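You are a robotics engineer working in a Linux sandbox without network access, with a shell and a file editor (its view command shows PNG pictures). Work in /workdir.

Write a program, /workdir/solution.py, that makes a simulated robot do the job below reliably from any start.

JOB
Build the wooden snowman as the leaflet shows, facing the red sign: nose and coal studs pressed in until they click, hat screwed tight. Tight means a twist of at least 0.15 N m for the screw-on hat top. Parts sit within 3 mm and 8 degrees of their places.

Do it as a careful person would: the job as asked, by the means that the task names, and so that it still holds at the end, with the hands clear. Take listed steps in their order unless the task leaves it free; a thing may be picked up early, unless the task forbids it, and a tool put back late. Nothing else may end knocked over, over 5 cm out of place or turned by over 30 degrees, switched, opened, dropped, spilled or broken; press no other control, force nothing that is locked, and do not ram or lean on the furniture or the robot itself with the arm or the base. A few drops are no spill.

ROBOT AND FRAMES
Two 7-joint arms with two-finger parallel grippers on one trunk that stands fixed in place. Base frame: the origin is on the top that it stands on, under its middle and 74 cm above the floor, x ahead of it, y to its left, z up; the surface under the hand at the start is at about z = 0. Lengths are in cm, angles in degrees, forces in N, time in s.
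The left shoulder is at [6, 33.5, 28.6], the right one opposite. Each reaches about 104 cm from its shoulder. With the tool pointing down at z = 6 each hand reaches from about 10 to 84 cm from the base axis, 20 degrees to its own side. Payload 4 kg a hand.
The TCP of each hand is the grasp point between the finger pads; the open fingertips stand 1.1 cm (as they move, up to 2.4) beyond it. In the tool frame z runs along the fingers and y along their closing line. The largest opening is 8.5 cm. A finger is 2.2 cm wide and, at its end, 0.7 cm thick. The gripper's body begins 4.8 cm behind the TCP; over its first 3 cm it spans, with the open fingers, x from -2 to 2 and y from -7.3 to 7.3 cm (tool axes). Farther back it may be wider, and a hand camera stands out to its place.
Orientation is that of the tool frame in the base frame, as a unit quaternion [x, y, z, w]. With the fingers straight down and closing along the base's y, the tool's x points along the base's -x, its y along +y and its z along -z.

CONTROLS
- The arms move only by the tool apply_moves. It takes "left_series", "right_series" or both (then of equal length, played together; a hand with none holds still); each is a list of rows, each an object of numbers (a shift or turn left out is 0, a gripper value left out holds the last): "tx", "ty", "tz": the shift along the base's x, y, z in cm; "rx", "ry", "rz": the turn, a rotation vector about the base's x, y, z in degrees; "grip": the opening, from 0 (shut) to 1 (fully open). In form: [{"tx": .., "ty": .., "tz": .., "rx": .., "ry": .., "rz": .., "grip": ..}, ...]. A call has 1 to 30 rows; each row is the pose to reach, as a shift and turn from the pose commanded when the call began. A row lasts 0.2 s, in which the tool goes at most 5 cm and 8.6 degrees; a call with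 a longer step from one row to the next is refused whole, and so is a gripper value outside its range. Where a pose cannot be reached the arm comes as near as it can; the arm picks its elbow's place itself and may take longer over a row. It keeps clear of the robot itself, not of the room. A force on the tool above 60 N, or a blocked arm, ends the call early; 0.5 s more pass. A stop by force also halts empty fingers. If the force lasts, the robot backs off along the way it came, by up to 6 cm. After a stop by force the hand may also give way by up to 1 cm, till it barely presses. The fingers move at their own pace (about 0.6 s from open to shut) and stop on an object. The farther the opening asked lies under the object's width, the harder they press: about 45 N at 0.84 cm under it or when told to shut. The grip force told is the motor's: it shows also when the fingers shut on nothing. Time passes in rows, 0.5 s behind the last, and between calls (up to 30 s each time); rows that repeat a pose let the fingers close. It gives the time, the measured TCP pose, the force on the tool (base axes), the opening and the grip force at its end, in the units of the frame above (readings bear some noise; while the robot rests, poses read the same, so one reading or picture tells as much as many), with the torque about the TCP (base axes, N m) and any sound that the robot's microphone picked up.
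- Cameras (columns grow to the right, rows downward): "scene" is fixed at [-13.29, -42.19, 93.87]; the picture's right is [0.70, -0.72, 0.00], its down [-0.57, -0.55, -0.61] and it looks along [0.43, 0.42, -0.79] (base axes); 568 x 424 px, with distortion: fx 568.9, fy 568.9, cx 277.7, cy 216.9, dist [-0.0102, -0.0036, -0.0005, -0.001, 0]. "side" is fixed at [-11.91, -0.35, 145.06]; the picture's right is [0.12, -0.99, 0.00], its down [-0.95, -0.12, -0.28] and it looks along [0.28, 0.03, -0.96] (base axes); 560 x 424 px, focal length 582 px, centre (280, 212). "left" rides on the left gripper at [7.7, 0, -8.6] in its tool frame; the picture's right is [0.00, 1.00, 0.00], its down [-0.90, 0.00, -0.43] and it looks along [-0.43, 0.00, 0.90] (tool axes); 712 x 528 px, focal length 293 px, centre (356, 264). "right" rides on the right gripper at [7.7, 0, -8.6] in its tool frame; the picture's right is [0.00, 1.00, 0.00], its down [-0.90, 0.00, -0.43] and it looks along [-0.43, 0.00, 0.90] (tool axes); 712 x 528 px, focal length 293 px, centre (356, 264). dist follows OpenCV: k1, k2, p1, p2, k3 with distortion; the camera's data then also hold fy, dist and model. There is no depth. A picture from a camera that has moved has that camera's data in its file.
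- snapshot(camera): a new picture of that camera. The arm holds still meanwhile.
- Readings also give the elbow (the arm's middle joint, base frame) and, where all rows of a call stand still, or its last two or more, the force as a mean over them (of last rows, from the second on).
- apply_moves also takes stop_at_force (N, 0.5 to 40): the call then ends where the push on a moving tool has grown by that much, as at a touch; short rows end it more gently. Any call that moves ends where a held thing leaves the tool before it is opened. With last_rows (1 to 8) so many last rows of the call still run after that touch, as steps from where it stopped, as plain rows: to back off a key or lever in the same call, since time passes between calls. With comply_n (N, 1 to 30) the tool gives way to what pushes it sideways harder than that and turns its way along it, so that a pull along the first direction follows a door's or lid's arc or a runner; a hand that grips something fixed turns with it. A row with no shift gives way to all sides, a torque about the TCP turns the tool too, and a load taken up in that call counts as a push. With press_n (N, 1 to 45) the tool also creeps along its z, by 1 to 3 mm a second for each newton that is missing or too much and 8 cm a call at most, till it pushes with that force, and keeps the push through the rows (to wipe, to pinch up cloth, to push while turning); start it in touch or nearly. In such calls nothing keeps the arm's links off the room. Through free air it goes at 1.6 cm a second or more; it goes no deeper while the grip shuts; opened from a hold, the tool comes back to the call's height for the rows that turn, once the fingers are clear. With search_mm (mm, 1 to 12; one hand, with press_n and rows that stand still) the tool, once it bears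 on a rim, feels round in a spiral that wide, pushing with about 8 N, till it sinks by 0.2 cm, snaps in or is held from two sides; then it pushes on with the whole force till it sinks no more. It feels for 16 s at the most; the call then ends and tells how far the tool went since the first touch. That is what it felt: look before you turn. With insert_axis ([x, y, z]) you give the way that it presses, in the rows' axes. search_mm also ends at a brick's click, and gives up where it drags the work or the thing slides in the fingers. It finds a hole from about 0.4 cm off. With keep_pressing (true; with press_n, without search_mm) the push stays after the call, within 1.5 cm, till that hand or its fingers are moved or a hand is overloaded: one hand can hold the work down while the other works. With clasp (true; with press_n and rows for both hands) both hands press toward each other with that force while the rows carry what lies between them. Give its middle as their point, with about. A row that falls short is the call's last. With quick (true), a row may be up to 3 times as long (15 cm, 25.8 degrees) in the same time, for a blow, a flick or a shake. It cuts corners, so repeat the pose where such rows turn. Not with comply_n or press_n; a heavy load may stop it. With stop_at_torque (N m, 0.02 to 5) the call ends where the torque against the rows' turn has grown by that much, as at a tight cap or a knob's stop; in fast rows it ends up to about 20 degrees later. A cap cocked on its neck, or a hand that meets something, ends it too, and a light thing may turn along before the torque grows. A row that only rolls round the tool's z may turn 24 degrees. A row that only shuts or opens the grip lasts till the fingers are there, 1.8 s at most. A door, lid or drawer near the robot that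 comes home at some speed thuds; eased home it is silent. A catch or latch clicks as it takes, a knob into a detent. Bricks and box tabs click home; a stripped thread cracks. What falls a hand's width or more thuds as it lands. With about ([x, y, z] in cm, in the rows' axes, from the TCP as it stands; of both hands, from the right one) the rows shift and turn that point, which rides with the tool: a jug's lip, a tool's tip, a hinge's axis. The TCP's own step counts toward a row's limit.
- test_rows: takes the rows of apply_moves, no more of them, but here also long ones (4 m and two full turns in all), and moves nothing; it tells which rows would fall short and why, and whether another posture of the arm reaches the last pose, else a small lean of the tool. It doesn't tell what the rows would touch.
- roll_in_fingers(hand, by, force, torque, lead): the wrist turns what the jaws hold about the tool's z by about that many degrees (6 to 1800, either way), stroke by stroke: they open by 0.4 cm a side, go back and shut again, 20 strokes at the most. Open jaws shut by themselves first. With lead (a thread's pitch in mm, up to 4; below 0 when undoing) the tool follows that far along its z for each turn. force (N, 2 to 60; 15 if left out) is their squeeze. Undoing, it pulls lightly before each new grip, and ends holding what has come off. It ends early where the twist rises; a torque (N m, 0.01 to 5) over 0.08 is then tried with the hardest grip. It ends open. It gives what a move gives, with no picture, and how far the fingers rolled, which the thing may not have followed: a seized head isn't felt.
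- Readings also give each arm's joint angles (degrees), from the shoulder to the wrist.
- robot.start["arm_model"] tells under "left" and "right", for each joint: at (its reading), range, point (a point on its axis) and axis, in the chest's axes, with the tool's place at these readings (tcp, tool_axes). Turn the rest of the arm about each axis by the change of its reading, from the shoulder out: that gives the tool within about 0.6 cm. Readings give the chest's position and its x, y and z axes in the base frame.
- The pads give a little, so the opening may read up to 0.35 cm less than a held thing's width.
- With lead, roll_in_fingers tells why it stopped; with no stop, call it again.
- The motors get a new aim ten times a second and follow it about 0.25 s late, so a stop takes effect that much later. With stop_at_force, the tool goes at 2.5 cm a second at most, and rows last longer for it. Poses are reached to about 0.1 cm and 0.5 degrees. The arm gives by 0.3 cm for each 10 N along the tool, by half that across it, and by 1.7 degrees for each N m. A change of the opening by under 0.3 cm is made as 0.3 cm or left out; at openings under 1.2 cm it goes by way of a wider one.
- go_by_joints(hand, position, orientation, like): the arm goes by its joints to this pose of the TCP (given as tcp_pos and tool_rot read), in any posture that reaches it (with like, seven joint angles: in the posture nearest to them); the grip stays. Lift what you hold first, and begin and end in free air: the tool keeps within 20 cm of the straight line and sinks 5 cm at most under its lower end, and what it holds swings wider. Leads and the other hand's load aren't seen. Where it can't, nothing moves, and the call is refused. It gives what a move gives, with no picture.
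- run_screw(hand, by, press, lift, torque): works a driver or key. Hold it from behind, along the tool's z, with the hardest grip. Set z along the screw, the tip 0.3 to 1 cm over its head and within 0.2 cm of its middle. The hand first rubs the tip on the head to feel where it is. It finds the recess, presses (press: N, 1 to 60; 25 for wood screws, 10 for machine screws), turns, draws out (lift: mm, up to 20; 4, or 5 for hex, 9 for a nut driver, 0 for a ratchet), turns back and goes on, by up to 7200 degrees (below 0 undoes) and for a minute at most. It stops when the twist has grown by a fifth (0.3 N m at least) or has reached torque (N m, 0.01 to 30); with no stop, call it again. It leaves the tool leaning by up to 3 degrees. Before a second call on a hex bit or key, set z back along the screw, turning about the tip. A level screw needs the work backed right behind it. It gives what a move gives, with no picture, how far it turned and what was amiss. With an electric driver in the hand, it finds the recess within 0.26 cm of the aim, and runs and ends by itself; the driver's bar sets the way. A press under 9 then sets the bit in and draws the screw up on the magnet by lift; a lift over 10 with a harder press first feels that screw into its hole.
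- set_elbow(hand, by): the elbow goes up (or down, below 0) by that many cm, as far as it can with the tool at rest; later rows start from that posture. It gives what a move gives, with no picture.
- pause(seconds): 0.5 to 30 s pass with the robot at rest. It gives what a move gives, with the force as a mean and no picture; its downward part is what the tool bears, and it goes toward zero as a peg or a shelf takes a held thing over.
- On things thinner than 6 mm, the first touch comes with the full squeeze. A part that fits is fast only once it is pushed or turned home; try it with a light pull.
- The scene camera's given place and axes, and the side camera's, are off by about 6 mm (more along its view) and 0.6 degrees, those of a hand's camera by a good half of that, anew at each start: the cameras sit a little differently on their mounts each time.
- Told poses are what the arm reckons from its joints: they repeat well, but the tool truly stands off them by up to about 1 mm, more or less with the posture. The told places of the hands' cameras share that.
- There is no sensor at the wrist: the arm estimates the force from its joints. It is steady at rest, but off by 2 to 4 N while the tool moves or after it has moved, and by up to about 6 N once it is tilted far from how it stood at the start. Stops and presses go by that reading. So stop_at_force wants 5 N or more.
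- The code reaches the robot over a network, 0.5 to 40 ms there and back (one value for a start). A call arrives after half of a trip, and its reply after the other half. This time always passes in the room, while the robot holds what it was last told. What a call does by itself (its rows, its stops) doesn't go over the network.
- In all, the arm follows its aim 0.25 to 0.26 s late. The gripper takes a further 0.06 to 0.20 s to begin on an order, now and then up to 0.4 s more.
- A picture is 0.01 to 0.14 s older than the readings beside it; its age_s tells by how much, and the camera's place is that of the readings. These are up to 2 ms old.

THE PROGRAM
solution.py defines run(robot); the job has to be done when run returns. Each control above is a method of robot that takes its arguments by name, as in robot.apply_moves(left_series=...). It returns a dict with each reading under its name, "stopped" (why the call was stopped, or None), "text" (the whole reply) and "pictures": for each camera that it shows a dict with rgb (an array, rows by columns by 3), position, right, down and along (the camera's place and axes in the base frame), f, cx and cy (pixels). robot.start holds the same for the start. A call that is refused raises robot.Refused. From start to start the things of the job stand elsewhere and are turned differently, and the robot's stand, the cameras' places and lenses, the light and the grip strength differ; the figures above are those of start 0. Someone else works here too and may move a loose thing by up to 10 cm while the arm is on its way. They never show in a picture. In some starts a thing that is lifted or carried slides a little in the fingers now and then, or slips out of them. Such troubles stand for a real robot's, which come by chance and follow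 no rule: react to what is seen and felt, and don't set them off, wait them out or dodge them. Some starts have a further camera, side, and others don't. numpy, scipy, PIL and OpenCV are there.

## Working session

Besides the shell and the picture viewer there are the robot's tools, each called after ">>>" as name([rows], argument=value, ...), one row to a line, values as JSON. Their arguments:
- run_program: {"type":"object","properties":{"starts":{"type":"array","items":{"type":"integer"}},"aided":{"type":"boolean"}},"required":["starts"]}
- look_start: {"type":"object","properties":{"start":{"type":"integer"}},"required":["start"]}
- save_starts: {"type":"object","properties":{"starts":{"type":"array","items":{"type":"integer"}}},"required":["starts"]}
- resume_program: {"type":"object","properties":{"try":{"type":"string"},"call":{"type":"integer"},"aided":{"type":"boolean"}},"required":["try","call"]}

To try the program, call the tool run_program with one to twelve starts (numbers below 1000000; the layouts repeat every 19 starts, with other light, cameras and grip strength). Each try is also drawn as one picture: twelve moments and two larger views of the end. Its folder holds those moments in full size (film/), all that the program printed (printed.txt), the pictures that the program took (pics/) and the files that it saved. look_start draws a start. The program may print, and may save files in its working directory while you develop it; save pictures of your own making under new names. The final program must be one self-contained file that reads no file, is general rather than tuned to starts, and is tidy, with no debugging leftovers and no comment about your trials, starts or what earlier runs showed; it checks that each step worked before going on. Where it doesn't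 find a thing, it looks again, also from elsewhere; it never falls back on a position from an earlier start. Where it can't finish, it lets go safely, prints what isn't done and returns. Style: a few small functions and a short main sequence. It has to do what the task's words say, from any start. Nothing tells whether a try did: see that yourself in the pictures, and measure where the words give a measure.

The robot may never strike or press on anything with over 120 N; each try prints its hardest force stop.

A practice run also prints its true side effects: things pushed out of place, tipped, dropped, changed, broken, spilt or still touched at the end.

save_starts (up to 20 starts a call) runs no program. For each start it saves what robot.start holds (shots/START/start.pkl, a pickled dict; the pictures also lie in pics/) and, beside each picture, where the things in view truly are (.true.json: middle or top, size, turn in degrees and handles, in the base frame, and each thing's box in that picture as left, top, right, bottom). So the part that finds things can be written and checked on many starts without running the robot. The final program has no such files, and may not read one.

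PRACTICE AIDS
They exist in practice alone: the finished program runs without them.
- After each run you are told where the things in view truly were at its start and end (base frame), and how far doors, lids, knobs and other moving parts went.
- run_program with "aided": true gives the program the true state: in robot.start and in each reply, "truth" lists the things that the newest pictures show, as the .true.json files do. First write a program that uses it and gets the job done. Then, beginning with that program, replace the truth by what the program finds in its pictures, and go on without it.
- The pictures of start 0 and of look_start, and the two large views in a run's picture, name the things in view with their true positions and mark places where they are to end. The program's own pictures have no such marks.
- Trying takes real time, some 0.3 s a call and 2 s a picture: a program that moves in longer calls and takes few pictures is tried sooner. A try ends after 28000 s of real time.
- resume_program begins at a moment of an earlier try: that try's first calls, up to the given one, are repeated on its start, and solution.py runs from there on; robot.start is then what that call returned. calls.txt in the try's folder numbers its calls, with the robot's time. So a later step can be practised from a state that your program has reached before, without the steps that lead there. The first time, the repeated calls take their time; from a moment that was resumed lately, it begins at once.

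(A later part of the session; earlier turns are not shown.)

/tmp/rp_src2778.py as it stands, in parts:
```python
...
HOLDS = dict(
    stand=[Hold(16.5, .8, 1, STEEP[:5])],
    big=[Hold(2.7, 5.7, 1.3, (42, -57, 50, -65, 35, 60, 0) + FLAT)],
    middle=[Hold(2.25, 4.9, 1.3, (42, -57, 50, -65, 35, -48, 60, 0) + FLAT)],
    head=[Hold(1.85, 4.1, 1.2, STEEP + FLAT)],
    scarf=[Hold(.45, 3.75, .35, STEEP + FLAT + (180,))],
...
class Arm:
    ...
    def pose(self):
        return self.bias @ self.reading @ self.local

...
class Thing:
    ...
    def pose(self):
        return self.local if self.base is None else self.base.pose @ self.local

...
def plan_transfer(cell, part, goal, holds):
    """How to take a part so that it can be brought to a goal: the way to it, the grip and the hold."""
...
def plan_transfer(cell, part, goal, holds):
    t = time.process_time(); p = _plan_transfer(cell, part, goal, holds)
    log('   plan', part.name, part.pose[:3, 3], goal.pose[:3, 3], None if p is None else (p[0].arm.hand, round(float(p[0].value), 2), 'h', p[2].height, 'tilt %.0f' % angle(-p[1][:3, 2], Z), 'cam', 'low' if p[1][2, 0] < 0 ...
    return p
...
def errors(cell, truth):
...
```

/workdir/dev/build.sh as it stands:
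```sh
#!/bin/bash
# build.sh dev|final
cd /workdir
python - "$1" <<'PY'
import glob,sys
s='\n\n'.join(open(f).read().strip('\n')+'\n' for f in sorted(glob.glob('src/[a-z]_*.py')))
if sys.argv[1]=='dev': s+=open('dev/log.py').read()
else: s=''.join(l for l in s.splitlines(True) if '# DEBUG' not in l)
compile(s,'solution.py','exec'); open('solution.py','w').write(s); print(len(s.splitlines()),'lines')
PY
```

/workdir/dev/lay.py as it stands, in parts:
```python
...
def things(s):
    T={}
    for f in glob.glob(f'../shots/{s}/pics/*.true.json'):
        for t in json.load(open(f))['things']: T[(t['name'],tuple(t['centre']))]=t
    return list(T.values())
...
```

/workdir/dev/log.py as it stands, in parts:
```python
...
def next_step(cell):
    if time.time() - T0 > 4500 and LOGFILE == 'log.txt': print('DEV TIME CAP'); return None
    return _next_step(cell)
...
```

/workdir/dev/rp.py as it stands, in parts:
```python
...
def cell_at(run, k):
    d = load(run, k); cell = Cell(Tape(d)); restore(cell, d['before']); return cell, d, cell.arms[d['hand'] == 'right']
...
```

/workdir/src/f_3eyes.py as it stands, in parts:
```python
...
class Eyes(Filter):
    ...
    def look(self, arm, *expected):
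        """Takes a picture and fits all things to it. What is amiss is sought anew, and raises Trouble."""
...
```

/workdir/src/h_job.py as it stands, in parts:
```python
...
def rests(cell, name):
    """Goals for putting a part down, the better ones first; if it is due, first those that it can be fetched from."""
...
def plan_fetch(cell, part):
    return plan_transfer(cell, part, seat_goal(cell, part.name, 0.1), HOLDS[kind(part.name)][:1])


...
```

```bash
cd /workdir/dev; export OMP_NUM_THREADS=1; cat > t59.py <<'E'
import rp
from rp import *
rp.log=lambda *a:None
for run,k in [('032:423',k) for k in (66,75,76,77,89,90,91,92,93,78,79)]:
    cell,d,arm=cell_at(run,k); z=cell.things['hat'].pose[:3,2]
    cell.eyes.look(arm,'hat'); print(k,z,cell.things['hat'].pose[:3,2:].T,errors(cell,d['reply']['truth'])['hat'])
for a in cell.arms: a.way_out=None; a.course=[]
for i in range(3):
    t=time.time(); print('fetch',bool(plan_fetch(cell,cell.things['hat'])))
    if plan_fetch(cell,cell.things['hat']): break
    for goal in rests(cell,'hat'):
        plan=plan_transfer(cell,cell.things['hat'],goal,HOLDS['hat'])
        if plan: print(goal.pose[:3,2:].T,plan[0].value,time.time()-t); cell.things['hat'].local=goal.pose; break
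E
python t59.py; ./build.sh dev; time python dry.py 9 | tail -5
```

```text
66 [0. 0. 1.] [[  0.     0.     1.  ]
 [ 54.9  -28.67  -0.  ]] (array([-0.1 ,  0.13, -0.  ]), np.float64(0.00011459665254114654))
75 [-0.65 -0.76  0.06] [[ 0.53  0.84  0.03]
 [39.51 15.48  1.21]] (array([ 0.15, -0.  , -0.15]), np.float64(2.0785196782497906))
76 [ 0.81  0.59 -0.01] [[ 0.8   0.6  -0.05]
 [35.72 26.23  1.41]] (array([ 0.08, -0.05, -0.04]), np.float64(6.819369152307402))
77 [ 0.8   0.6  -0.05] [[-0.81 -0.58  0.1 ]
 [37.47 27.63  1.19]] (array([-0.1 , -0.08, -0.1 ]), np.float64(-1.4630132733124128))
89 [-0.36  0.93  0.  ] [[-0.35  0.94  0.05]
 [40.5   0.14  1.51]] (array([-0.12,  0.16,  0.17]), np.float64(0.9744605082103988))
90 [ 0.99 -0.12  0.01] [[ 0.99 -0.15  0.07]
 [20.38 -8.76  1.38]] (array([0.06, 0.06, 0.06]), np.float64(-0.03826130189418109))
91 [ 0.99 -0.15  0.07] [[ 0.99 -0.14  0.1 ]
 [20.5  -8.78  1.34]] (array([0.18, 0.05, 0.06]), np.float64(-1.5669052166802828))
92 [-0.   -0.01  1.  ] [[-0.   -0.01  1.  ]
 [37.16 26.96  0.01]] (array([-0.04, -0.05,  0.01]), np.float64(0.3254610798738262))
93 [-0.   -0.01  1.  ] [[-0.   -0.01  1.  ]
 [37.16 27.01  0.01]] (array([-0.05,  0.  ,  0.01]), np.float64(0.3254610798738262))
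78 [ 0. -0.  1.] [[-0.    0.   -1.  ]
 [39.75 36.27  2.4 ]] (array([-0.05, -0.03,  0.  ]), np.float64(-0.0029301612293579637))
79 [ 0. -0.  1.] [[-0.    0.   -1.  ]
 [39.89 36.2   2.4 ]] (array([ 0.09, -0.1 ,  0.  ]), np.float64(-0.0029301612293579637))
fetch False
[[ 0.6  -0.8   0.  ]
 [30.04 37.28  1.81]] 0.6390589929350793 43.836374282836914
fetch False
[[ 0.   0.   1. ]
 [40.  33.   0.4]] 0.8598516861303123 11.777125120162964
fetch True
2110 lines
== layout 9
the snowman is built
   sim 1069 cpu 58 aside {'stand': 1} unreach 0 trees 1 pics 143 high []
real	0m58.407s
user	0m57.013s
sys	0m1.361s
```

```bash
cd /workdir/dev; sed -i 's/T0 > 4500/T0 > 5400/' log.py; ./build.sh dev; cp -r ../src /tmp/src_033
```

```text
2110 lines
```

>>> run_program(starts=[421,423,430,431,432,433,434,435,436,437,438,439], aided=true)

```text
start 421: the program ran to its end; ended at 1737 s after 880 calls; force stops 0; side effects: none; picture: runs/033_start421/film.png
truly, at the start (base frame, cm): snowman stand middle [19.6, 0.6, 9.3], turned -72.0 degrees; big snowball middle [16.4, 17.8, 2.7], turned -34.0 degrees; middle snowball middle [23.7, 28.6, 2.3], turned -128.0 degrees; snowman head middle [30.3, 14.6, 1.9], turned -105.0 degrees; knitted scarf ring middle [31.6, 27.3, 0.5], turned 85.0 degrees; top hat brim middle [16.3, -18.1, 0.6], turned -72.0 degrees; twig arm middle [43.2, -1.3, 3.5], turned -9.0 degrees; twig arm middle [42.5, -6.2, 3.5], turned -9.0 degrees; little fir tree middle [37.9, -25.0, 3.6], turned -4.0 degrees; toy broom middle [40.8, -17.1, 4.8], turned -99.0 degrees; screw-on hat top middle [23.1, -19.0, 1.2], turned -68.0 degrees; carrot nose middle [40.9, 18.9, 0.6], turned 127.0 degrees; coal stud middle [19.7, -12.1, 0.7], turned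 -115.0 degrees; coal stud middle [29.0, -23.6, 0.7], turned 76.0 degrees; snowman leaflet middle [59.4, 10.5, 13.3], turned -85.0 degrees; peg board middle [39.3, -8.8, 0.9], turned -99.0 degrees
truly, at the end (base frame, cm): snowman stand middle [32.1, 14.0, 9.3], turned -71.0 degrees; big snowball middle [32.2, 14.0, 4.5], turned -71.0 degrees; middle snowball middle [32.2, 14.0, 9.4], turned -70.0 degrees; snowman head middle [32.1, 14.1, 14.4], turned -73.0 degrees; knitted scarf ring middle [32.1, 14.0, 12.1], turned 95.0 degrees; top hat brim middle [32.1, 14.0, 16.8], turned -114.0 degrees; twig arm middle [33.3, 10.8, 11.7], turned 19.0 degrees; twig arm middle [31.0, 17.3, 11.7], turned -8.0 degrees; little fir tree middle [31.0, 19.0, 4.2], turned -143.0 degrees; toy broom middle [32.2, 8.8, 4.9], turned 78.0 degrees; screw-on hat top middle [32.1, 14.0, 18.6], turned -73.0 degrees; carrot nose middle [29.4, 13.2, 14.4], turned -73.0 degrees; coal stud middle [29.5, 13.1, 4.5], turned -71.0 degrees; coal stud middle [29.9, 13.2, 9.4], turned -70.0 degrees
the snowman is built

start 423: the program ran to its end; ended at 2141 s after 1095 calls; force stops 0; side effects: none; picture: runs/033_start423/film.png
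truly, at the start (base frame, cm): snowman stand middle [21.4, -6.1, 9.3], turned 4.0 degrees; big snowball middle [17.0, 7.6, 2.7], turned -72.0 degrees; middle snowball middle [31.9, 20.1, 2.3], turned -88.0 degrees; snowman head middle [21.8, 16.6, 1.9], turned -67.0 degrees; knitted scarf ring middle [12.0, 23.5, 0.5], turned -151.0 degrees; top hat brim middle [21.5, -36.2, 0.6], turned 115.0 degrees; twig arm middle [38.2, -18.8, 3.5], turned -5.0 degrees; twig arm middle [37.7, -23.7, 3.5], turned -5.0 degrees; little fir tree middle [33.3, 9.9, 3.6], turned 34.0 degrees; toy broom middle [36.7, -34.7, 4.8], turned -95.0 degrees; screw-on hat top middle [55.0, -28.8, 1.2], turned 162.0 degrees; carrot nose middle [23.0, -25.3, 0.6], turned -1.0 degrees; coal stud middle [32.6, -44.4, 0.7], turned -55.0 degrees; coal stud middle [22.3, -18.5, 0.7], turned -132.0 degrees; snowman leaflet middle [55.5, 2.0, 13.3], turned -85.0 degrees; peg board middle [34.7, -26.5, 0.9], turned -95.0 degrees
truly, at the end (base frame, cm): snowman stand middle [31.9, 6.9, 9.3], turned -69.0 degrees; big snowball middle [32.0, 7.0, 4.5], turned -68.0 degrees; middle snowball middle [31.9, 7.0, 9.4], turned -68.0 degrees; snowman head middle [32.0, 7.0, 14.4], turned -69.0 degrees; knitted scarf ring middle [31.9, 7.0, 12.1], turned -9.0 degrees; top hat brim middle [31.9, 6.9, 16.8], turned 32.0 degrees; twig arm middle [33.2, 3.7, 11.7], turned -68.0 degrees; twig arm middle [30.6, 10.2, 11.7], turned -126.0 degrees; little fir tree middle [30.6, 11.9, 4.2], turned -157.0 degrees; toy broom middle [32.2, 1.7, 4.9], turned -97.0 degrees; screw-on hat top middle [31.9, 6.9, 18.6], turned 153.0 degrees; carrot nose middle [29.3, 5.9, 14.4], turned -69.0 degrees; coal stud middle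 [29.3, 5.9, 4.5], turned -68.0 degrees; coal stud middle [29.7, 6.1, 9.4], turned -68.0 degrees
stand: not where it should be: tree
brim: the part slipped out of the fingers
tree: the part slipped out of the fingers
tree: the part slipped out of the fingers
the snowman is built

start 430: the program ran to its end; ended at 1760 s after 896 calls; force stops 0; side effects: none; picture: runs/033_start430/film.png
truly, at the start (base frame, cm): snowman stand middle [23.6, -4.3, 9.3], turned -55.0 degrees; big snowball middle [27.8, 11.9, 2.7], turned -86.0 degrees; middle snowball middle [27.5, 21.2, 2.3], turned -108.0 degrees; snowman head middle [43.7, 10.0, 1.9], turned -92.0 degrees; knitted scarf ring middle [38.3, -8.7, 0.5], turned -78.0 degrees; top hat brim middle [20.7, -24.4, 0.6], turned -45.0 degrees; twig arm middle [44.7, -17.0, 3.5], turned 2.0 degrees; twig arm middle [44.8, -22.0, 3.5], turned 2.0 degrees; little fir tree middle [31.4, -21.9, 3.6], turned 41.0 degrees; toy broom middle [45.1, -33.0, 4.8], turned -88.0 degrees; screw-on hat top middle [57.0, -29.8, 1.2], turned 130.0 degrees; carrot nose middle [21.8, -33.1, 0.6], turned 150.0 degrees; coal stud middle [40.0, -2.9, 0.7], turned -48.0 degrees; coal stud middle [46.5, -1.5, 0.7], turned 51.0 degrees; snowman leaflet middle [60.7, -0.9, 13.3], turned -94.0 degrees; peg board middle [42.1, -25.1, 0.9], turned -88.0 degrees
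truly, at the end (base frame, cm): snowman stand middle [32.0, 5.8, 9.3], turned -70.0 degrees; big snowball middle [32.0, 5.8, 4.5], turned -70.0 degrees; middle snowball middle [32.0, 5.9, 9.4], turned -70.0 degrees; snowman head middle [32.1, 5.9, 14.4], turned -70.0 degrees; knitted scarf ring middle [32.0, 5.9, 12.1], turned -65.0 degrees; top hat brim middle [32.0, 5.9, 16.8], turned 155.0 degrees; twig arm middle [33.2, 2.6, 11.7], turned 22.0 degrees; twig arm middle [30.7, 9.1, 11.7], turned -70.0 degrees; little fir tree middle [30.9, 10.8, 4.2], turned 82.0 degrees; toy broom middle [32.2, 0.6, 4.9], turned 157.0 degrees; screw-on hat top middle [32.0, 5.8, 18.6], turned 161.0 degrees; carrot nose middle [29.3, 4.9, 14.4], turned -70.0 degrees; coal stud middle [29.4, 4.9, 4.5], turned -70.0 degrees; coal stud middle [29.7, 5.0, 9.4], turned -70.0 degrees
hat: the fingers missed the hat
the snowman is built

start 431: the program ran to its end; ended at 2155 s after 1108 calls; force stops 0; side effects: none; picture: runs/033_start431/film.png
truly, at the start (base frame, cm): snowman stand middle [23.3, 14.0, 9.3], turned -89.0 degrees; big snowball middle [37.6, 17.7, 2.7], turned -91.0 degrees; middle snowball middle [20.7, 35.3, 2.3], turned -114.0 degrees; snowman head middle [39.2, 26.5, 1.9], turned -80.0 degrees; knitted scarf ring middle [11.7, 43.7, 0.5], turned 91.0 degrees; top hat brim middle [24.9, -2.3, 0.6], turned 18.0 degrees; twig arm middle [41.0, 1.1, 3.5], turned -4.0 degrees; twig arm middle [40.7, -3.9, 3.5], turned -4.0 degrees; little fir tree middle [22.3, -13.5, 3.6], turned 8.0 degrees; toy broom middle [39.9, -14.9, 4.8], turned -94.0 degrees; screw-on hat top middle [41.2, 7.9, 1.2], turned -15.0 degrees; carrot nose middle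 [28.4, -10.2, 0.6], turned 50.0 degrees; coal stud middle [45.2, 17.6, 0.7], turned 154.0 degrees; coal stud middle [18.5, -3.5, 0.7], turned 28.0 degrees; snowman leaflet middle [59.1, 13.2, 13.3], turned -87.0 degrees; peg board middle [37.7, -6.7, 0.9], turned -94.0 degrees
truly, at the end (base frame, cm): snowman stand middle [31.1, 17.1, 9.3], turned -70.0 degrees; big snowball middle [31.1, 17.1, 4.5], turned -70.0 degrees; middle snowball middle [31.1, 17.2, 9.4], turned -70.0 degrees; snowman head middle [31.1, 17.2, 14.4], turned -71.0 degrees; knitted scarf ring middle [31.0, 17.2, 12.1], turned 81.0 degrees; top hat brim middle [31.1, 17.2, 16.8], turned 16.0 degrees; twig arm middle [32.3, 13.9, 11.8], turned -88.0 degrees; twig arm middle [29.9, 20.4, 11.7], turned -19.0 degrees; little fir tree middle [29.9, 22.1, 4.2], turned 95.0 degrees; toy broom middle [31.3, 11.9, 4.9], turned 129.0 degrees; screw-on hat top middle [31.1, 17.1, 18.6], turned 9.0 degrees; carrot nose middle [28.4, 16.2, 14.4], turned -71.0 degrees; coal stud middle [28.8, 16.3, 9.4], turned -70.0 degrees; coal stud middle [28.4, 16.1, 4.5], turned -70.0 degrees
big: the big did not go in
big: the big did not go in
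big: the big did not go in
big: the part slipped out of the fingers
the snowman is built

start 432: the program ran to its end; ended at 1809 s after 962 calls; force stops 0; side effects: none; picture: runs/033_start432/film.png
truly, at the start (base frame, cm): snowman stand middle [26.3, -1.4, 9.3], turned -88.0 degrees; big snowball middle [22.7, 12.4, 2.7], turned -61.0 degrees; middle snowball middle [28.6, 28.9, 2.3], turned -132.0 degrees; snowman head middle [34.4, 14.3, 1.9], turned -81.0 degrees; knitted scarf ring middle [13.6, 17.1, 0.5], turned 60.0 degrees; top hat brim middle [0.1, -20.7, 0.6], turned -86.0 degrees; twig arm middle [35.2, -16.2, 3.5], turned 6.0 degrees; twig arm middle [35.7, -21.2, 3.5], turned 6.0 degrees; little fir tree middle [46.3, -34.5, 3.6], turned 61.0 degrees; toy broom middle [36.9, -32.1, 4.8], turned -84.0 degrees; screw-on hat top middle [37.6, -3.0, 1.2], turned -11.0 degrees; carrot nose middle [11.1, -6.8, 0.6], turned 144.0 degrees; coal stud middle [10.9, -19.4, 0.7], turned 117.0 degrees; coal stud middle [21.5, -11.4, 0.7], turned -28.0 degrees; snowman leaflet middle [54.6, 9.9, 13.3], turned -97.0 degrees; peg board middle [33.2, -24.4, 0.9], turned -84.0 degrees
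truly, at the end (base frame, cm): snowman stand middle [32.1, 13.9, 9.3], turned -81.0 degrees; big snowball middle [32.1, 14.0, 4.5], turned -80.0 degrees; middle snowball middle [32.1, 13.9, 9.4], turned -80.0 degrees; snowman head middle [32.1, 13.9, 14.4], turned -80.0 degrees; knitted scarf ring middle [32.1, 13.9, 12.1], turned 92.0 degrees; top hat brim middle [32.1, 13.9, 16.8], turned -76.0 degrees; twig arm middle [32.7, 10.5, 11.7], turned -34.0 degrees; twig arm middle [31.4, 17.3, 11.7], turned -78.0 degrees; little fir tree middle [31.9, 19.0, 4.2], turned 55.0 degrees; toy broom middle [31.4, 8.7, 4.9], turned -103.0 degrees; screw-on hat top middle [32.1, 13.9, 18.6], turned -63.0 degrees; carrot nose middle [29.3, 13.4, 14.4], turned -80.0 degrees; coal stud middle [29.7, 13.5, 9.4], turned -80.0 degrees; coal stud middle [29.3, 13.4, 4.5], turned -80.0 degrees
the snowman is built

start 433: the program ran to its end; ended at 1758 s after 903 calls; force stops 0; side effects: none; picture: runs/033_start433/film.png
truly, at the start (base frame, cm): snowman stand middle [34.2, -4.1, 9.3], turned -89.0 degrees; big snowball middle [19.3, 4.3, 2.7], turned -70.0 degrees; middle snowball middle [21.1, 20.2, 2.3], turned -72.0 degrees; snowman head middle [32.4, 14.8, 1.9], turned -92.0 degrees; knitted scarf ring middle [44.1, 20.3, 0.5], turned -32.0 degrees; top hat brim middle [18.0, -39.9, 0.6], turned -174.0 degrees; twig arm middle [42.2, -23.6, 3.5], turned 1.0 degrees; twig arm middle [42.3, -28.6, 3.5], turned 1.0 degrees; little fir tree middle [46.1, -9.6, 3.6], turned 23.0 degrees; toy broom middle [42.6, -39.6, 4.8], turned -89.0 degrees; screw-on hat top middle [28.5, -20.8, 1.2], turned 166.0 degrees; carrot nose middle [49.5, -33.8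, 0.6], turned -130.0 degrees; coal stud middle [37.3, -13.9, 0.7], turned 90.0 degrees; coal stud middle [23.1, -14.2, 0.7], turned -170.0 degrees; snowman leaflet middle [60.4, -2.9, 13.3], turned -91.0 degrees; peg board middle [39.6, -31.6, 0.9], turned -89.0 degrees
truly, at the end (base frame, cm): snowman stand middle [32.2, 13.1, 9.3], turned -70.0 degrees; big snowball middle [32.3, 13.1, 4.5], turned -71.0 degrees; middle snowball middle [32.3, 13.1, 9.4], turned -70.0 degrees; snowman head middle [32.3, 13.1, 14.4], turned -69.0 degrees; knitted scarf ring middle [32.3, 13.1, 12.1], turned -43.0 degrees; top hat brim middle [32.3, 13.1, 16.8], turned -110.0 degrees; twig arm middle [31.1, 16.3, 11.7], turned -27.0 degrees; twig arm middle [33.5, 9.8, 11.8], turned -1.0 degrees; little fir tree middle [31.1, 18.1, 4.2], turned -107.0 degrees; toy broom middle [32.4, 7.8, 4.9], turned 5.0 degrees; screw-on hat top middle [32.2, 13.1, 18.6], turned 124.0 degrees; carrot nose middle [29.6, 12.0, 14.4], turned -69.0 degrees; coal stud middle [30.0, 12.3, 9.4], turned -70.0 degrees; coal stud middle [29.6, 12.2, 4.5], turned -71.0 degrees
stand: the stand is not in sight
the snowman is built

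start 434: the program ran to its end; ended at 1828 s after 933 calls; force stops 0; side effects: none; picture: runs/033_start434/film.png
truly, at the start (base frame, cm): snowman stand middle [34.7, 8.3, 9.3], turned -180.0 degrees; big snowball middle [27.5, 21.2, 2.7], turned -97.0 degrees; middle snowball middle [31.4, 29.6, 2.3], turned -81.0 degrees; snowman head middle [39.6, 22.7, 1.9], turned -68.0 degrees; knitted scarf ring middle [19.8, 31.5, 0.5], turned -68.0 degrees; top hat brim middle [17.0, 13.1, 0.6], turned 32.0 degrees; twig arm middle [39.0, -9.4, 3.5], turned -2.0 degrees; twig arm middle [38.8, -14.4, 3.5], turned -2.0 degrees; little fir tree middle [53.1, -24.2, 3.6], turned -119.0 degrees; toy broom middle [38.4, -25.4, 4.8], turned -92.0 degrees; screw-on hat top middle [12.6, -4.5, 1.2], turned 12.0 degrees; carrot nose middle [18.9, -17.0, 0.6], turned -146.0 degrees; coal stud middle [22.9, -12.4, 0.7], turned -85.0 degrees; coal stud middle [26.0, -10.8, 0.7], turned 23.0 degrees; snowman leaflet middle [56.4, 5.2, 13.3], turned -81.0 degrees; peg board middle [35.9, -17.3, 0.9], turned -92.0 degrees
truly, at the end (base frame, cm): snowman stand middle [31.9, 8.4, 9.3], turned -71.0 degrees; big snowball middle [32.0, 8.4, 4.5], turned -74.0 degrees; middle snowball middle [31.9, 8.4, 9.4], turned -72.0 degrees; snowman head middle [31.9, 8.4, 14.4], turned -70.0 degrees; knitted scarf ring middle [31.9, 8.3, 12.1], turned -27.0 degrees; top hat brim middle [31.9, 8.4, 16.8], turned 28.0 degrees; twig arm middle [33.0, 5.1, 11.8], turned -121.0 degrees; twig arm middle [30.8, 11.7, 11.7], turned -59.0 degrees; little fir tree middle [30.8, 13.4, 4.2], turned -138.0 degrees; toy broom middle [32.0, 3.2, 4.9], turned -28.0 degrees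; screw-on hat top middle [31.9, 8.4, 18.6], turned 26.0 degrees; carrot nose middle [29.2, 7.4, 14.4], turned -70.0 degrees; coal stud middle [29.6, 7.7, 9.4], turned -72.0 degrees; coal stud middle [29.2, 7.6, 4.5], turned -74.0 degrees
stand: the part slipped out of the fingers
head: the part slipped out of the fingers
the snowman is built

start 435: the program ran to its end; ended at 2132 s after 933 calls; force stops 0; side effects: none; picture: runs/033_start435/film.png
truly, at the start (base frame, cm): snowman stand middle [17.6, 12.3, 9.3], turned 81.0 degrees; big snowball middle [23.0, 25.7, 2.7], turned -74.0 degrees; middle snowball middle [17.3, 37.4, 2.3], turned -143.0 degrees; snowman head middle [41.3, 20.7, 1.9], turned -64.0 degrees; knitted scarf ring middle [30.5, 26.9, 0.5], turned 150.0 degrees; top hat brim middle [6.9, -12.7, 0.6], turned 78.0 degrees; twig arm middle [38.8, -7.3, 3.5], turned 2.0 degrees; twig arm middle [38.9, -12.3, 3.5], turned 2.0 degrees; little fir tree middle [32.0, 13.5, 3.6], turned -85.0 degrees; toy broom middle [39.3, -23.3, 4.8], turned -88.0 degrees; screw-on hat top middle [11.5, -5.3, 1.2], turned -65.0 degrees; carrot nose middle [33.7, 4.2, 0.6], turned -47.0 degrees; coal stud middle [39.7, 14.3, 0.7], turned 123.0 degrees; coal stud middle [17.1, -2.9, 0.7], turned -52.0 degrees; snowman leaflet middle [56.9, 13.4, 13.3], turned -90.0 degrees; peg board middle [36.2, -15.4, 0.9], turned -88.0 degrees
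truly, at the end (base frame, cm): snowman stand middle [31.9, 8.0, 9.3], turned -70.0 degrees; big snowball middle [32.0, 8.0, 4.5], turned -69.0 degrees; middle snowball middle [32.0, 8.0, 9.4], turned -69.0 degrees; snowman head middle [32.0, 8.0, 14.4], turned -67.0 degrees; knitted scarf ring middle [31.9, 8.0, 12.1], turned -174.0 degrees; top hat brim middle [31.9, 8.0, 16.8], turned 31.0 degrees; twig arm middle [38.8, -7.3, 3.5], turned 2.0 degrees; twig arm middle [38.9, -12.3, 3.5], turned 2.0 degrees; little fir tree middle [28.2, -17.7, 1.2], turned -26.0 degrees; toy broom middle [39.3, -23.3, 4.8], turned -88.0 degrees; screw-on hat top middle [31.9, 8.0, 18.6], turned -78.0 degrees; carrot nose middle [5.7, -2.3, 0.6], turned 158.0 degrees; coal stud middle [29.7, 7.2, 9.4], turned -69.0 degrees; coal stud middle [29.3, 7.0, 4.5], turned -69.0 degrees; carousel pillar middle [37.5, -76.0, 7.1], turned -90.0 degrees
stand: the part slipped out of the fingers
big: the big has shifted in the fingers
stud2: the stud could not be gripped as it lay
nose: the fingers missed the nose
nose: the fingers missed the nose
nose: the nose could not be gripped as it lay
nose: the nose could not be gripped as it lay
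nose: the nose could not be gripped as it lay
nose: not where it should be: tree
nose: the nose could not be gripped as it lay
nose: the nose could not be gripped as it lay
nose: the nose could not be gripped as it lay
not done: nose, broom, tree, twig1, twig2

start 436: the program ran to its end; ended at 1798 s after 899 calls; force stops 0; side effects: none; picture: runs/033_start436/film.png
truly, at the start (base frame, cm): snowman stand middle [24.8, 15.2, 9.3], turned -7.0 degrees; big snowball middle [25.8, 30.4, 2.7], turned -41.0 degrees; middle snowball middle [34.6, 45.2, 2.3], turned -139.0 degrees; snowman head middle [37.7, 24.4, 1.9], turned -88.0 degrees; knitted scarf ring middle [40.9, 34.3, 0.5], turned 34.0 degrees; top hat brim middle [23.2, -5.2, 0.6], turned -97.0 degrees; twig arm middle [37.6, -4.5, 3.5], turned -1.0 degrees; twig arm middle [37.5, -9.5, 3.5], turned -1.0 degrees; little fir tree middle [24.9, -18.4, 3.6], turned 52.0 degrees; toy broom middle [37.4, -20.5, 4.8], turned -91.0 degrees; screw-on hat top middle [46.6, -10.8, 1.2], turned -78.0 degrees; carrot nose middle [11.8, -0.2, 0.6], turned -37.0 degrees; coal stud middle [27.4, 3.3, 0.7], turned 78.0 degrees; coal stud middle [43.4, 12.7, 0.7], turned 47.0 degrees; wood paint pot middle [63.5, 53.6, 3.1], turned -65.0 degrees; snowman leaflet middle [57.6, 14.5, 13.3], turned -94.0 degrees
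truly, at the end (base frame, cm): snowman stand middle [31.8, 13.3, 9.3], turned -69.0 degrees; big snowball middle [31.9, 13.3, 4.5], turned -68.0 degrees; middle snowball middle [31.9, 13.3, 9.4], turned -70.0 degrees; snowman head middle [31.8, 13.3, 14.4], turned -70.0 degrees; knitted scarf ring middle [31.7, 13.2, 12.1], turned 16.0 degrees; top hat brim middle [31.7, 13.2, 16.8], turned -84.0 degrees; twig arm middle [33.0, 10.0, 11.7], turned 141.0 degrees; twig arm middle [30.6, 16.5, 11.7], turned 3.0 degrees; little fir tree middle [30.6, 18.3, 4.2], turned 118.0 degrees; toy broom middle [32.1, 8.0, 4.9], turned -71.0 degrees; screw-on hat top middle [31.8, 13.3, 18.6], turned -138.0 degrees; carrot nose middle [29.1, 12.3, 14.4], turned -70.0 degrees; coal stud middle [29.2, 12.3, 4.5], turned -68.0 degrees; coal stud middle [29.6, 12.4, 9.4], turned -70.0 degrees
stud2: the stud did not go in
the snowman is built

start 437: the program ran to its end; ended at 1779 s after 914 calls; force stops 0; side effects: none; picture: runs/033_start437/film.png
truly, at the start (base frame, cm): snowman stand middle [15.4, -8.4, 9.3], turned 102.0 degrees; big snowball middle [26.8, 9.9, 2.7], turned -97.0 degrees; middle snowball middle [27.1, 29.1, 2.3], turned -137.0 degrees; snowman head middle [39.6, 25.8, 1.9], turned -46.0 degrees; knitted scarf ring middle [30.4, 44.7, 0.5], turned -5.0 degrees; top hat brim middle [17.3, 7.6, 0.6], turned -154.0 degrees; twig arm middle [40.3, -9.9, 3.5], turned 2.0 degrees; twig arm middle [40.6, -14.9, 3.5], turned 2.0 degrees; little fir tree middle [30.2, -2.5, 3.6], turned 39.0 degrees; toy broom middle [41.0, -25.9, 4.8], turned -88.0 degrees; screw-on hat top middle [34.0, 12.4, 1.2], turned -43.0 degrees; carrot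 nose middle [39.4, 17.3, 0.6], turned 86.0 degrees; coal stud middle [36.6, -3.9, 0.7], turned 93.0 degrees; coal stud middle [45.8, -32.2, 0.7], turned -94.0 degrees; snowman leaflet middle [57.5, 5.5, 13.3], turned -92.0 degrees; peg board middle [37.9, -18.0, 0.9], turned -88.0 degrees
truly, at the end (base frame, cm): snowman stand middle [29.9, 14.4, 9.3], turned -69.0 degrees; big snowball middle [29.9, 14.5, 4.5], turned -69.0 degrees; middle snowball middle [29.9, 14.5, 9.4], turned -69.0 degrees; snowman head middle [29.9, 14.5, 14.4], turned -70.0 degrees; knitted scarf ring middle [29.9, 14.5, 12.1], turned -29.0 degrees; top hat brim middle [29.9, 14.5, 16.8], turned -65.0 degrees; twig arm middle [31.2, 11.2, 11.8], turned -165.0 degrees; twig arm middle [28.6, 17.7, 11.7], turned -106.0 degrees; little fir tree middle [28.6, 19.4, 4.2], turned 156.0 degrees; toy broom middle [30.1, 9.2, 4.9], turned 105.0 degrees; screw-on hat top middle [29.9, 14.4, 18.6], turned 100.0 degrees; carrot nose middle [27.2, 13.5, 14.4], turned -70.0 degrees; coal stud middle [27.3, 13.5, 4.5], turned -69.0 degrees; coal stud middle [27.7, 13.6, 9.4], turned -69.0 degrees
head: the fingers missed the head
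the snowman is built

start 438: the program ran to its end; ended at 2015 s after 1002 calls; force stops 0; side effects: none; picture: runs/033_start438/film.png
truly, at the start (base frame, cm): snowman stand middle [30.7, 9.4, 9.3], turned -60.0 degrees; big snowball middle [21.2, 26.9, 2.7], turned -88.0 degrees; middle snowball middle [29.1, 36.6, 2.3], turned -120.0 degrees; snowman head middle [27.9, 26.4, 1.9], turned -85.0 degrees; knitted scarf ring middle [41.3, 35.8, 0.5], turned -108.0 degrees; top hat brim middle [9.2, 18.8, 0.6], turned -133.0 degrees; twig arm middle [35.7, -8.2, 3.5], turned 1.0 degrees; twig arm middle [35.7, -13.2, 3.5], turned 1.0 degrees; little fir tree middle [8.8, 5.3, 3.6], turned -118.0 degrees; toy broom middle [35.9, -24.2, 4.8], turned -89.0 degrees; screw-on hat top middle [21.0, -12.6, 1.2], turned 34.0 degrees; carrot nose middle [6.5, -6.6, 0.6], turned 14.0 degrees; coal stud middle [38.8, 24.5, 0.7], turned -150.0 degrees; coal stud middle [14.8, -2.8, 0.7], turned 140.0 degrees; snowman leaflet middle [54.4, 7.2, 13.3], turned -87.0 degrees; peg board middle [33.0, -16.3, 0.9], turned -89.0 degrees
truly, at the end (base frame, cm): snowman stand middle [32.3, 13.9, 9.3], turned -70.0 degrees; big snowball middle [32.3, 13.9, 4.5], turned -71.0 degrees; middle snowball middle [32.3, 13.9, 9.4], turned -70.0 degrees; snowman head middle [32.3, 14.0, 14.4], turned -71.0 degrees; knitted scarf ring middle [32.2, 13.9, 12.1], turned -97.0 degrees; top hat brim middle [32.3, 13.9, 16.8], turned 177.0 degrees; twig arm middle [33.5, 10.7, 11.7], turned -32.0 degrees; twig arm middle [31.1, 17.2, 11.7], turned -8.0 degrees; little fir tree middle [31.1, 18.9, 4.2], turned -60.0 degrees; toy broom middle [32.5, 8.7, 4.9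], turned 101.0 degrees; screw-on hat top middle [32.3, 13.9, 18.6], turned 19.0 degrees; carrot nose middle [29.5, 13.0, 14.4], turned 109.0 degrees; coal stud middle [30.0, 13.1, 9.4], turned -70.0 degrees; coal stud middle [29.6, 13.0, 4.5], turned -71.0 degrees; carousel pillar middle [37.5, -76.0, 7.1], turned -90.0 degrees
nose: the nose could not be gripped as it lay
nose: the nose could not be gripped as it lay
the snowman is built

start 439: the program ran to its end; ended at 1762 s after 914 calls; force stops 0; side effects: none; picture: runs/033_start439/film.png
truly, at the start (base frame, cm): snowman stand middle [30.7, 1.5, 9.3], turned -84.0 degrees; big snowball middle [17.3, 15.8, 2.7], turned -96.0 degrees; middle snowball middle [34.4, 35.1, 2.3], turned -116.0 degrees; snowman head middle [33.5, 19.9, 1.9], turned -60.0 degrees; knitted scarf ring middle [45.3, 35.9, 0.5], turned -33.0 degrees; top hat brim middle [31.4, -39.8, 0.6], turned 61.0 degrees; twig arm middle [41.2, -12.0, 3.5], turned -2.0 degrees; twig arm middle [41.0, -17.0, 3.5], turned -2.0 degrees; little fir tree middle [16.5, -5.2, 3.6], turned 121.0 degrees; toy broom middle [40.7, -28.0, 4.8], turned -92.0 degrees; screw-on hat top middle [21.5, -29.6, 1.2], turned -84.0 degrees; carrot nose middle [48.5, -8.8, 0.6], turned 45.0 degrees; coal stud middle [17.9, -19.6, 0.7], turned 148.0 degrees; coal stud middle [43.7, -2.4, 0.7], turned 161.0 degrees; snowman leaflet middle [61.6, 10.4, 13.3], turned -91.0 degrees; peg board middle [38.1, -19.9, 0.9], turned -92.0 degrees
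truly, at the end (base frame, cm): snowman stand middle [32.3, 7.1, 9.3], turned -70.0 degrees; big snowball middle [32.3, 7.2, 4.5], turned -70.0 degrees; middle snowball middle [32.3, 7.2, 9.4], turned -71.0 degrees; snowman head middle [32.3, 7.2, 14.4], turned -72.0 degrees; knitted scarf ring middle [32.3, 7.1, 12.1], turned -110.0 degrees; top hat brim middle [32.3, 7.1, 16.8], turned -11.0 degrees; twig arm middle [33.4, 3.9, 11.7], turned -128.0 degrees; twig arm middle [31.1, 10.4, 11.7], turned -15.0 degrees; little fir tree middle [31.2, 12.2, 4.2], turned 178.0 degrees; toy broom middle [32.4, 1.9, 4.9], turned -12.0 degrees; screw-on hat top middle [32.3, 7.1, 18.6], turned 73.0 degrees; carrot nose middle [29.6, 6.3, 14.4], turned -72.0 degrees; coal stud middle [30.0, 6.4, 9.4], turned -71.0 degrees; coal stud middle [29.6, 6.2, 4.5], turned -70.0 degrees
the snowman is built
```

```bash
cd /workdir/runs/033_start435; n=$(grep -n '>> fetch nose' log.txt | head -1 | cut -d: -f1); sed -n "$n,\$p" log.txt | grep -v -E 'go_by|plan nose.*None|see |refit|way to look' | cut -c1-170 | head -150; tail -1 log.txt
```

```text
>> fetch nose
   plan nose [27.98 -0.83  0.67] [30.64  7.51 14.43] ('right', 0.63, 'h', 2.35, 'tilt 104', 'cam', 'high') 0.8s
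>> take nose
   way to the nose right 0.63 z [ 0.12 -0.23 -0.97] x [ 0.45 -0.85  0.26]
[717] 1565s apply r [33.7   1.9  12.41] F [-1.2  2.4 -2.1] w 2.62 [ 11  50  -2 117 105 -67 -14]    
[724] look 119 right nose
     err nose[-0.08  0.18  0.11]-2
[725] 1579s apply r [28.24 -1.44  9.63] F [0.6 0.7 2.4] w 2.62 [  65   33    1  108   15   49 -137]    
[726] 1582s apply r [29.11 -3.03  2.84] F [-0.3  1.   3. ] w 2.62 [  65   41    3  112   18   38 -139] {'stop_at_force': 12}   
[727] 1583s apply r [29.12 -3.04  2.83] F [0.2 1.3 1.6] w 2.62 [  64   40    3  112   17   37 -139]    
[728] 1585s apply r [29.12 -3.03  2.83] F [0.1 1.3 1.6] w 0.0 [  64   40    3  112   17   37 -139]    
!! take the fingers missed the nose
[729] 1586s apply r [29.12 -3.03  2.84] F [0.2 1.3 1.6] w 2.7 [  64   40    3  112   17   37 -139]    
[730] 1588s apply r [28.13 -1.13 10.56] F [ 1.5 -0.3  1.8] w 2.7 [  66   32    2  107   14   51 -136]    
>> search nose
[734] look 120 right
[737] look 121 right
   locate nose 5.2 4.7 0.7
>> fetch nose
   plan nose [23.29 -3.24  0.7 ] [30.65  7.48 14.43] ('right', 0.6, 'h', 2.35, 'tilt 104', 'cam', 'high') 0.7s
>> take nose
   way to the nose right 0.6 z [ 0.25 -0.02 -0.97] x [ 0.96 -0.08  0.25]
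[740] look 122 right nose
     err nose[-0.13  0.11  0.15]-2
[741] 1624s apply r [23.91 -3.33  9.64] F [0.5 0.6 3.4] w 2.7 [  47   28  -33  127   51   39 -124]    
[742] 1627s apply r [25.76 -3.48  2.92] F [-0.2  0.4  1.4] w 2.7 [  53   37  -21  129   68   28 -139] {'stop_at_force': 12}   
[743] 1628s apply r [25.76 -3.46  2.94] F [-0.1  1.1  1.7] w 2.7 [  53   37  -21  129   68   29 -138]    
[744] 1629s apply r [25.76 -3.47  2.93] F [0.  1.1 1.7] w 0.0 [  53   37  -21  129   68   29 -138]    
!! take the fingers missed the nose
[745] 1630s apply r [25.76 -3.47  2.93] F [0.  1.1 1.7] w 2.7 [  53   37  -21  129   68   29 -138]    
[746] 1632s apply r [23.76 -3.26 10.68] F [ 0.5 -0.1  0.8] w 2.7 [  47   26  -32  126   48   40 -121]    
>> search nose
>> survey
[749] look 123 right
[752] look 124 right
[755] look 125 right
[764] look 126 left
[769] look 127 left
[774] look 128 left
   locate nose 4.2 3.8 1.3
>> fetch nose
>> set_aside nose
   plan nose [14.56 -1.23  1.11] [30.66  7.49 14.43] ('right', 0.23, 'h', 2.35, 'tilt 104', 'cam', 'low') 0.4s
   plan nose [16.15 -8.28  1.11] [30.66  7.49 14.43] ('right', 0.32, 'h', 2.35, 'tilt 104', 'cam', 'high') 0.4s
   plan nose [17.15 -1.66  1.11] [30.66  7.49 14.43] ('right', 0.29, 'h', 2.35, 'tilt 104', 'cam', 'high') 0.4s
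   plan nose [ 34.57 -33.79   1.11] [30.66  7.49 14.43] ('right', 0.53, 'h', 2.35, 'tilt 104', 'cam', 'high') 0.3s
   plan nose [36.1  30.88  1.11] [30.66  7.49 14.43] ('right', 0.32, 'h', 2.35, 'tilt 104', 'cam', 'high') 0.4s
   plan nose [21.27 -6.26  1.46] [30.66  7.49 14.43] ('right', 0.35, 'h', 2.35, 'tilt 104', 'cam', 'low') 0.4s
   plan nose [ 41.5  -37.71   1.46] [30.66  7.49 14.43] ('right', 0.46, 'h', 2.35, 'tilt 104', 'cam', 'high') 0.3s
   plan nose [36.   31.9   1.46] [30.66  7.49 14.43] ('right', 0.37, 'h', 2.35, 'tilt 104', 'cam', 'high') 0.4s
   plan nose [ 43.67 -30.82   1.96] [30.66  7.49 14.43] ('right', 0.51, 'h', 2.35, 'tilt 104', 'cam', 'high') 0.3s
   plan nose [ 26.98 -22.13   1.96] [30.66  7.49 14.43] ('right', 0.41, 'h', 2.35, 'tilt 104', 'cam', 'high') 0.4s
   plan nose [15.65 -3.68  0.67] [30.66  7.49 14.43] ('right', 0.6, 'h', 2.35, 'tilt 104', 'cam', 'high') 0.7s
   plan nose [19.78 -5.22  0.67] [30.66  7.49 14.43] ('right', 0.66, 'h', 2.35, 'tilt 104', 'cam', 'high') 0.7s
   plan nose [ 36.29 -35.49   0.67] [30.66  7.49 14.43] ('right', 0.67, 'h', 2.35, 'tilt 104', 'cam', 'high') 0.4s
   plan nose [20.58 -7.74  1.02] [30.66  7.49 14.43] ('right', 0.71, 'h', 2.35, 'tilt 104', 'cam', 'high') 0.7s
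   plan nose [ 45.09 -37.07   1.02] [30.66  7.49 14.43] ('right', 0.72, 'h', 2.35, 'tilt 104', 'cam', 'high') 0.4s
   plan nose [ 43.9  -35.17   1.52] [30.66  7.49 14.43] ('right', 0.75, 'h', 2.35, 'tilt 104', 'cam', 'high') 0.4s
   plan nose [ 24.55 -18.69   1.52] [30.66  7.49 14.43] ('right', 0.67, 'h', 2.35, 'tilt 104', 'cam', 'high') 0.7s
>> nudge nose
   way to get at the nose left 0.6 z [-0.68  0.18 -0.71] x [-0.68  0.18  0.71]
[777] look 129 left nose
     err nose[-0.03 -0.09 -0.02]-2
[778] 1741s apply l [ 8.48 -0.37  2.74] F [-0.8  1.5  1. ] w 0.0 [ 45  56 -21 104 -17  56 146] {'stop_at_force': 8}   
[779] 1745s apply l [ 6.67 -7.19  2.78] F [-2.4  1.3  0.5] w 0.0 [ 51  59 -22  93 -18  60 141] {'stop_at_force': 8}   
!! set_aside the nose could not be gripped as it lay
[780] 1746s apply l [ 9.4  -7.96  5.61] F [-4.   3.  -0.1] w 0.0 [ 50  57 -22  89 -17  67 140]    
>> search nose
[783] look 130 left
[788] look 131 left
   locate nose 3.9 3.6 1.0
>> fetch nose
>> set_aside nose
   plan nose [13.74 -2.7   1.11] [30.64  7.44 14.43] ('right', 0.23, 'h', 2.35, 'tilt 104', 'cam', 'low') 0.4s
   plan nose [16.76 -3.85  1.11] [30.64  7.44 14.43] ('right', 0.44, 'h', 2.35, 'tilt 104', 'cam', 'high') 0.4s
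   plan nose [21.28 -3.14  1.11] [30.64  7.44 14.43] ('right', 0.42, 'h', 2.35, 'tilt 104', 'cam', 'high') 0.4s
   plan nose [ 38.52 -34.3    1.11] [30.64  7.44 14.43] ('right', 0.6, 'h', 2.35, 'tilt 104', 'cam', 'low') 0.2s
   plan nose [21.37 -3.81  1.11] [30.64  7.44 14.43] ('right', 0.21, 'h', 2.35, 'tilt 104', 'cam', 'low') 0.4s
   plan nose [29.75 28.91  1.11] [30.64  7.44 14.43] ('right', 0.41, 'h', 2.35, 'tilt 104', 'cam', 'low') 0.3s
   plan nose [ 16.99 -11.05   1.46] [30.64  7.44 14.43] ('right', 0.43, 'h', 2.35, 'tilt 104', 'cam', 'high') 0.4s
   plan nose [35.78 34.58  1.46] [30.64  7.44 14.43] ('right', 0.37, 'h', 2.35, 'tilt 104', 'cam', 'high') 0.4s
   plan nose [ 28.92 -33.91   1.46] [30.64  7.44 14.43] ('right', 0.55, 'h', 2.35, 'tilt 104', 'cam', 'high') 0.4s
   plan nose [13.85 -3.96  0.67] [30.64  7.44 14.43] ('right', 0.5, 'h', 2.35, 'tilt 104', 'cam', 'high') 0.6s
   plan nose [16.21 -3.66  0.67] [30.64  7.44 14.43] ('right', 0.45, 'h', 2.35, 'tilt 104', 'cam', 'high') 0.6s
   plan nose [21.29 -2.46  0.67] [30.64  7.44 14.43] ('right', 0.7, 'h', 2.35, 'tilt 104', 'cam', 'high') 0.7s
   plan nose [ 37.63 -33.74   0.67] [30.64  7.44 14.43] ('right', 0.75, 'h', 2.35, 'tilt 104', 'cam', 'high') 0.7s
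   plan nose [29.53 25.17  0.67] [30.64  7.44 14.43] ('right', 0.67, 'h', 2.35, 'tilt 104', 'cam', 'high') 0.3s
   plan nose [35.5  34.19  1.02] [30.64  7.44 14.43] ('right', 0.64, 'h', 2.35, 'tilt 104', 'cam', 'high') 0.6s
>> nudge nose
   way to get at the nose right 0.64 z [-0.68  0.18 -0.71] x [-0.68  0.18  0.71]
[796] 1792s apply r [  9.96 -62.01  37.96] F [0.9 1.  0.3] w 0.0 [-75  -3   7  96   0  87  -8]    
[802] look 132 right nose
     err nose[-0.15 -0.03  0.04]-1
[803] 1805s apply r [8.99 0.03 2.73] F [1.5 1.3 0.2] w 0.0 [ 21  60 -40 121 -14  29 128] {'stop_at_force': 8}   
[804] 1808s apply r [ 7.17 -6.72  2.75] F [1.1 3.  1. ] w 0.0 [ 13  60 -40 133 -11  21 131] {'stop_at_force': 8}   
!! set_aside the nose could not be gripped as it lay
[805] 1810s apply r [ 9.94 -7.48  5.6 ] F [-0.4  0.9 -0.2] w 0.0 [  9  54 -40 130 -12  30 133]    
>> search nose
[808] look 133 right
[813] look 134 right
   locate nose 2.9 2.6 1.2
>> fetch nose
>> set_aside nose
   plan nose [13.72 -3.15  1.11] [30.56  7.5  14.43] ('right', 0.36, 'h', 2.35, 'tilt 104', 'cam', 'low') 0.2s
   plan nose [15.17 -3.88  1.11] [30.56  7.5  14.43] ('right', 0.36, 'h', 2.35, 'tilt 104', 'cam', 'low') 0.2s
   plan nose [17.31 -1.47  1.11] [30.56  7.5  14.43] ('right', 0.4, 'h', 2.35, 'tilt 104', 'cam', 'high') 0.2s
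   plan nose [17.43 -7.66  1.11] [30.56  7.5  14.43] ('right', 0.37, 'h', 2.35, 'tilt 104', 'cam', 'low') 0.2s
   plan nose [37.26 29.26  1.11] [30.56  7.5  14.43] ('right', 0.65, 'h', 2.35, 'tilt 104', 'cam', 'high') 0.2s
   plan nose [ 35.07 -30.99   1.11] [30.56  7.5  14.43] ('right', 0.72, 'h', 2.35, 'tilt 104', 'cam', 'high') 0.1s
   plan nose [22.41 -3.76  1.46] [30.56  7.5  14.43] ('right', 0.69, 'h', 2.35, 'tilt 104', 'cam', 'high') 0.2s
   plan nose [15.   -6.95  1.46] [30.56  7.5  14.43] ('right', 0.47, 'h', 2.35, 'tilt 104', 'cam', 'high') 0.2s
   plan nose [18.28  6.05  1.46] [30.56  7.5  14.43] ('right', 0.56, 'h', 2.35, 'tilt 104', 'cam', 'high') 0.3s
   plan nose [ 40.46 -35.23   1.96] [30.56  7.5  14.43] ('right', 0.64, 'h', 2.35, 'tilt 104', 'cam', 'high') 0.2s
   plan nose [17.79 -1.54  0.99] [30.56  7.5  14.43] ('right', 0.43, 'h', 2.35, 'tilt 100', 'cam', 'low') 0.3s
   plan nose [15.65 -3.71  0.99] [30.56  7.5  14.43] ('right', 0.4, 'h', 2.35, 'tilt 100', 'cam', 'high') 0.3s
   plan nose [21.23 -3.61  0.99] [30.56  7.5  14.43] ('right', 0.51, 'h', 2.35, 'tilt 100', 'cam', 'high') 0.3s
   plan nose [18.92 -8.31  0.99] [30.56  7.5  14.43] ('right', 0.52, 'h', 2.35, 'tilt 100', 'cam', 'high') 0.3s
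   plan nose [39.18 26.22  0.99] [30.56  7.5  14.43] ('right', 0.68, 'h', 2.35, 'tilt 100', 'cam', 'low') 0.3s
   plan nose [ 34.66 -30.78   0.99] [30.56  7.5  14.43] ('right', 0.5, 'h', 2.35, 'tilt 100', 'cam', 'low') 0.2s
   plan nose [23.78 -4.52  1.34] [30.56  7.5  14.43] ('right', 0.74, 'h', 2.35, 'tilt 100', 'cam', 'high') 0.3s
   plan nose [ 14.77 -10.96   1.34] [30.56  7.5  14.43] ('right', 0.64, 'h', 2.35, 'tilt 100', 'cam', 'high') 0.3s
   plan nose [15.07  8.12  1.34] [30.56  7.5  14.43] ('right', 0.55, 'h', 2.35, 'tilt 100', 'cam', 'high') 0.3s
   plan nose [ 42.13 -33.89   1.84] [30.56  7.5  14.43] ('right', 0.71, 'h', 2.35, 'tilt 100', 'cam', 'high') 0.2s
   plan nose [35.37 34.14  1.84] [30.56  7.5  14.43] ('right', 0.67, 'h', 2.35, 'tilt 100', 'cam', 'high') 0.3s
>> nudge nose
   way to get at the nose right 0.43 z [-0.84  0.22 -0.5 ] x [-0.48  0.13  0.87]
[819] look 135 right nose
     err nose[-0.13 -0.08  0.12]5
[820] 1847s apply r [ 9.81 -0.41  2.38] F [1.2 2.1 0.7] w 0.0 [  9  76 -47 114  -2  40 125] {'stop_at_force': 8}   
[821] 1850s apply r [ 6.29 -6.5   2.47] F [1.1 2.2 0.1] w 0.0 [  3  76 -46 126   1  31 127] {'stop_at_force': 8}   
!! set_aside the nose could not be gripped as it lay
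[822] 1852s apply r [ 9.71 -7.42  4.46] F [-0.4  1.7 -0.6] w 0.0 [  0  72 -46 122   0  40 128]    
>> search nose
>> survey
[826] look 136 right
   locate tree 0.5 3.2 3.2
   locate nose 1.6 1.5 0.6
!! survey not where it should be: tree
>> search nose
[838] look 137 left
[843] look 138 left
   locate nose 3.9 3.5 0.9
>> fetch nose
>> set_aside nose
   plan nose [ 22.17 -11.27   1.11] [30.66  7.43 14.43] ('right', 0.54, 'h', 2.35, 'tilt 104', 'cam', 'low') 0.4s
   plan nose [15.67 -5.26  1.11] [30.66  7.43 14.43] ('right', 0.48, 'h', 2.35, 'tilt 104', 'cam', 'high') 0.4s
   plan nose [14.14 -4.68  1.11] [30.66  7.43 14.43] ('right', 0.25, 'h', 2.35, 'tilt 104', 'cam', 'low') 0.4s
   plan nose [16.85 -9.75  1.11] [30.66  7.43 14.43] ('right', 0.31, 'h', 2.35, 'tilt 104', 'cam', 'low') 0.4s
   plan nose [32.39 28.39  1.46] [30.66  7.43 14.43] ('right', 0.29, 'h', 2.35, 'tilt 104', 'cam', 'high') 0.4s
   plan nose [22.8  -6.6   1.46] [30.66  7.43 14.43] ('right', 0.53, 'h', 2.35, 'tilt 104', 'cam', 'high') 0.5s
cpu 309.807180659 real 3793.874517440796
```

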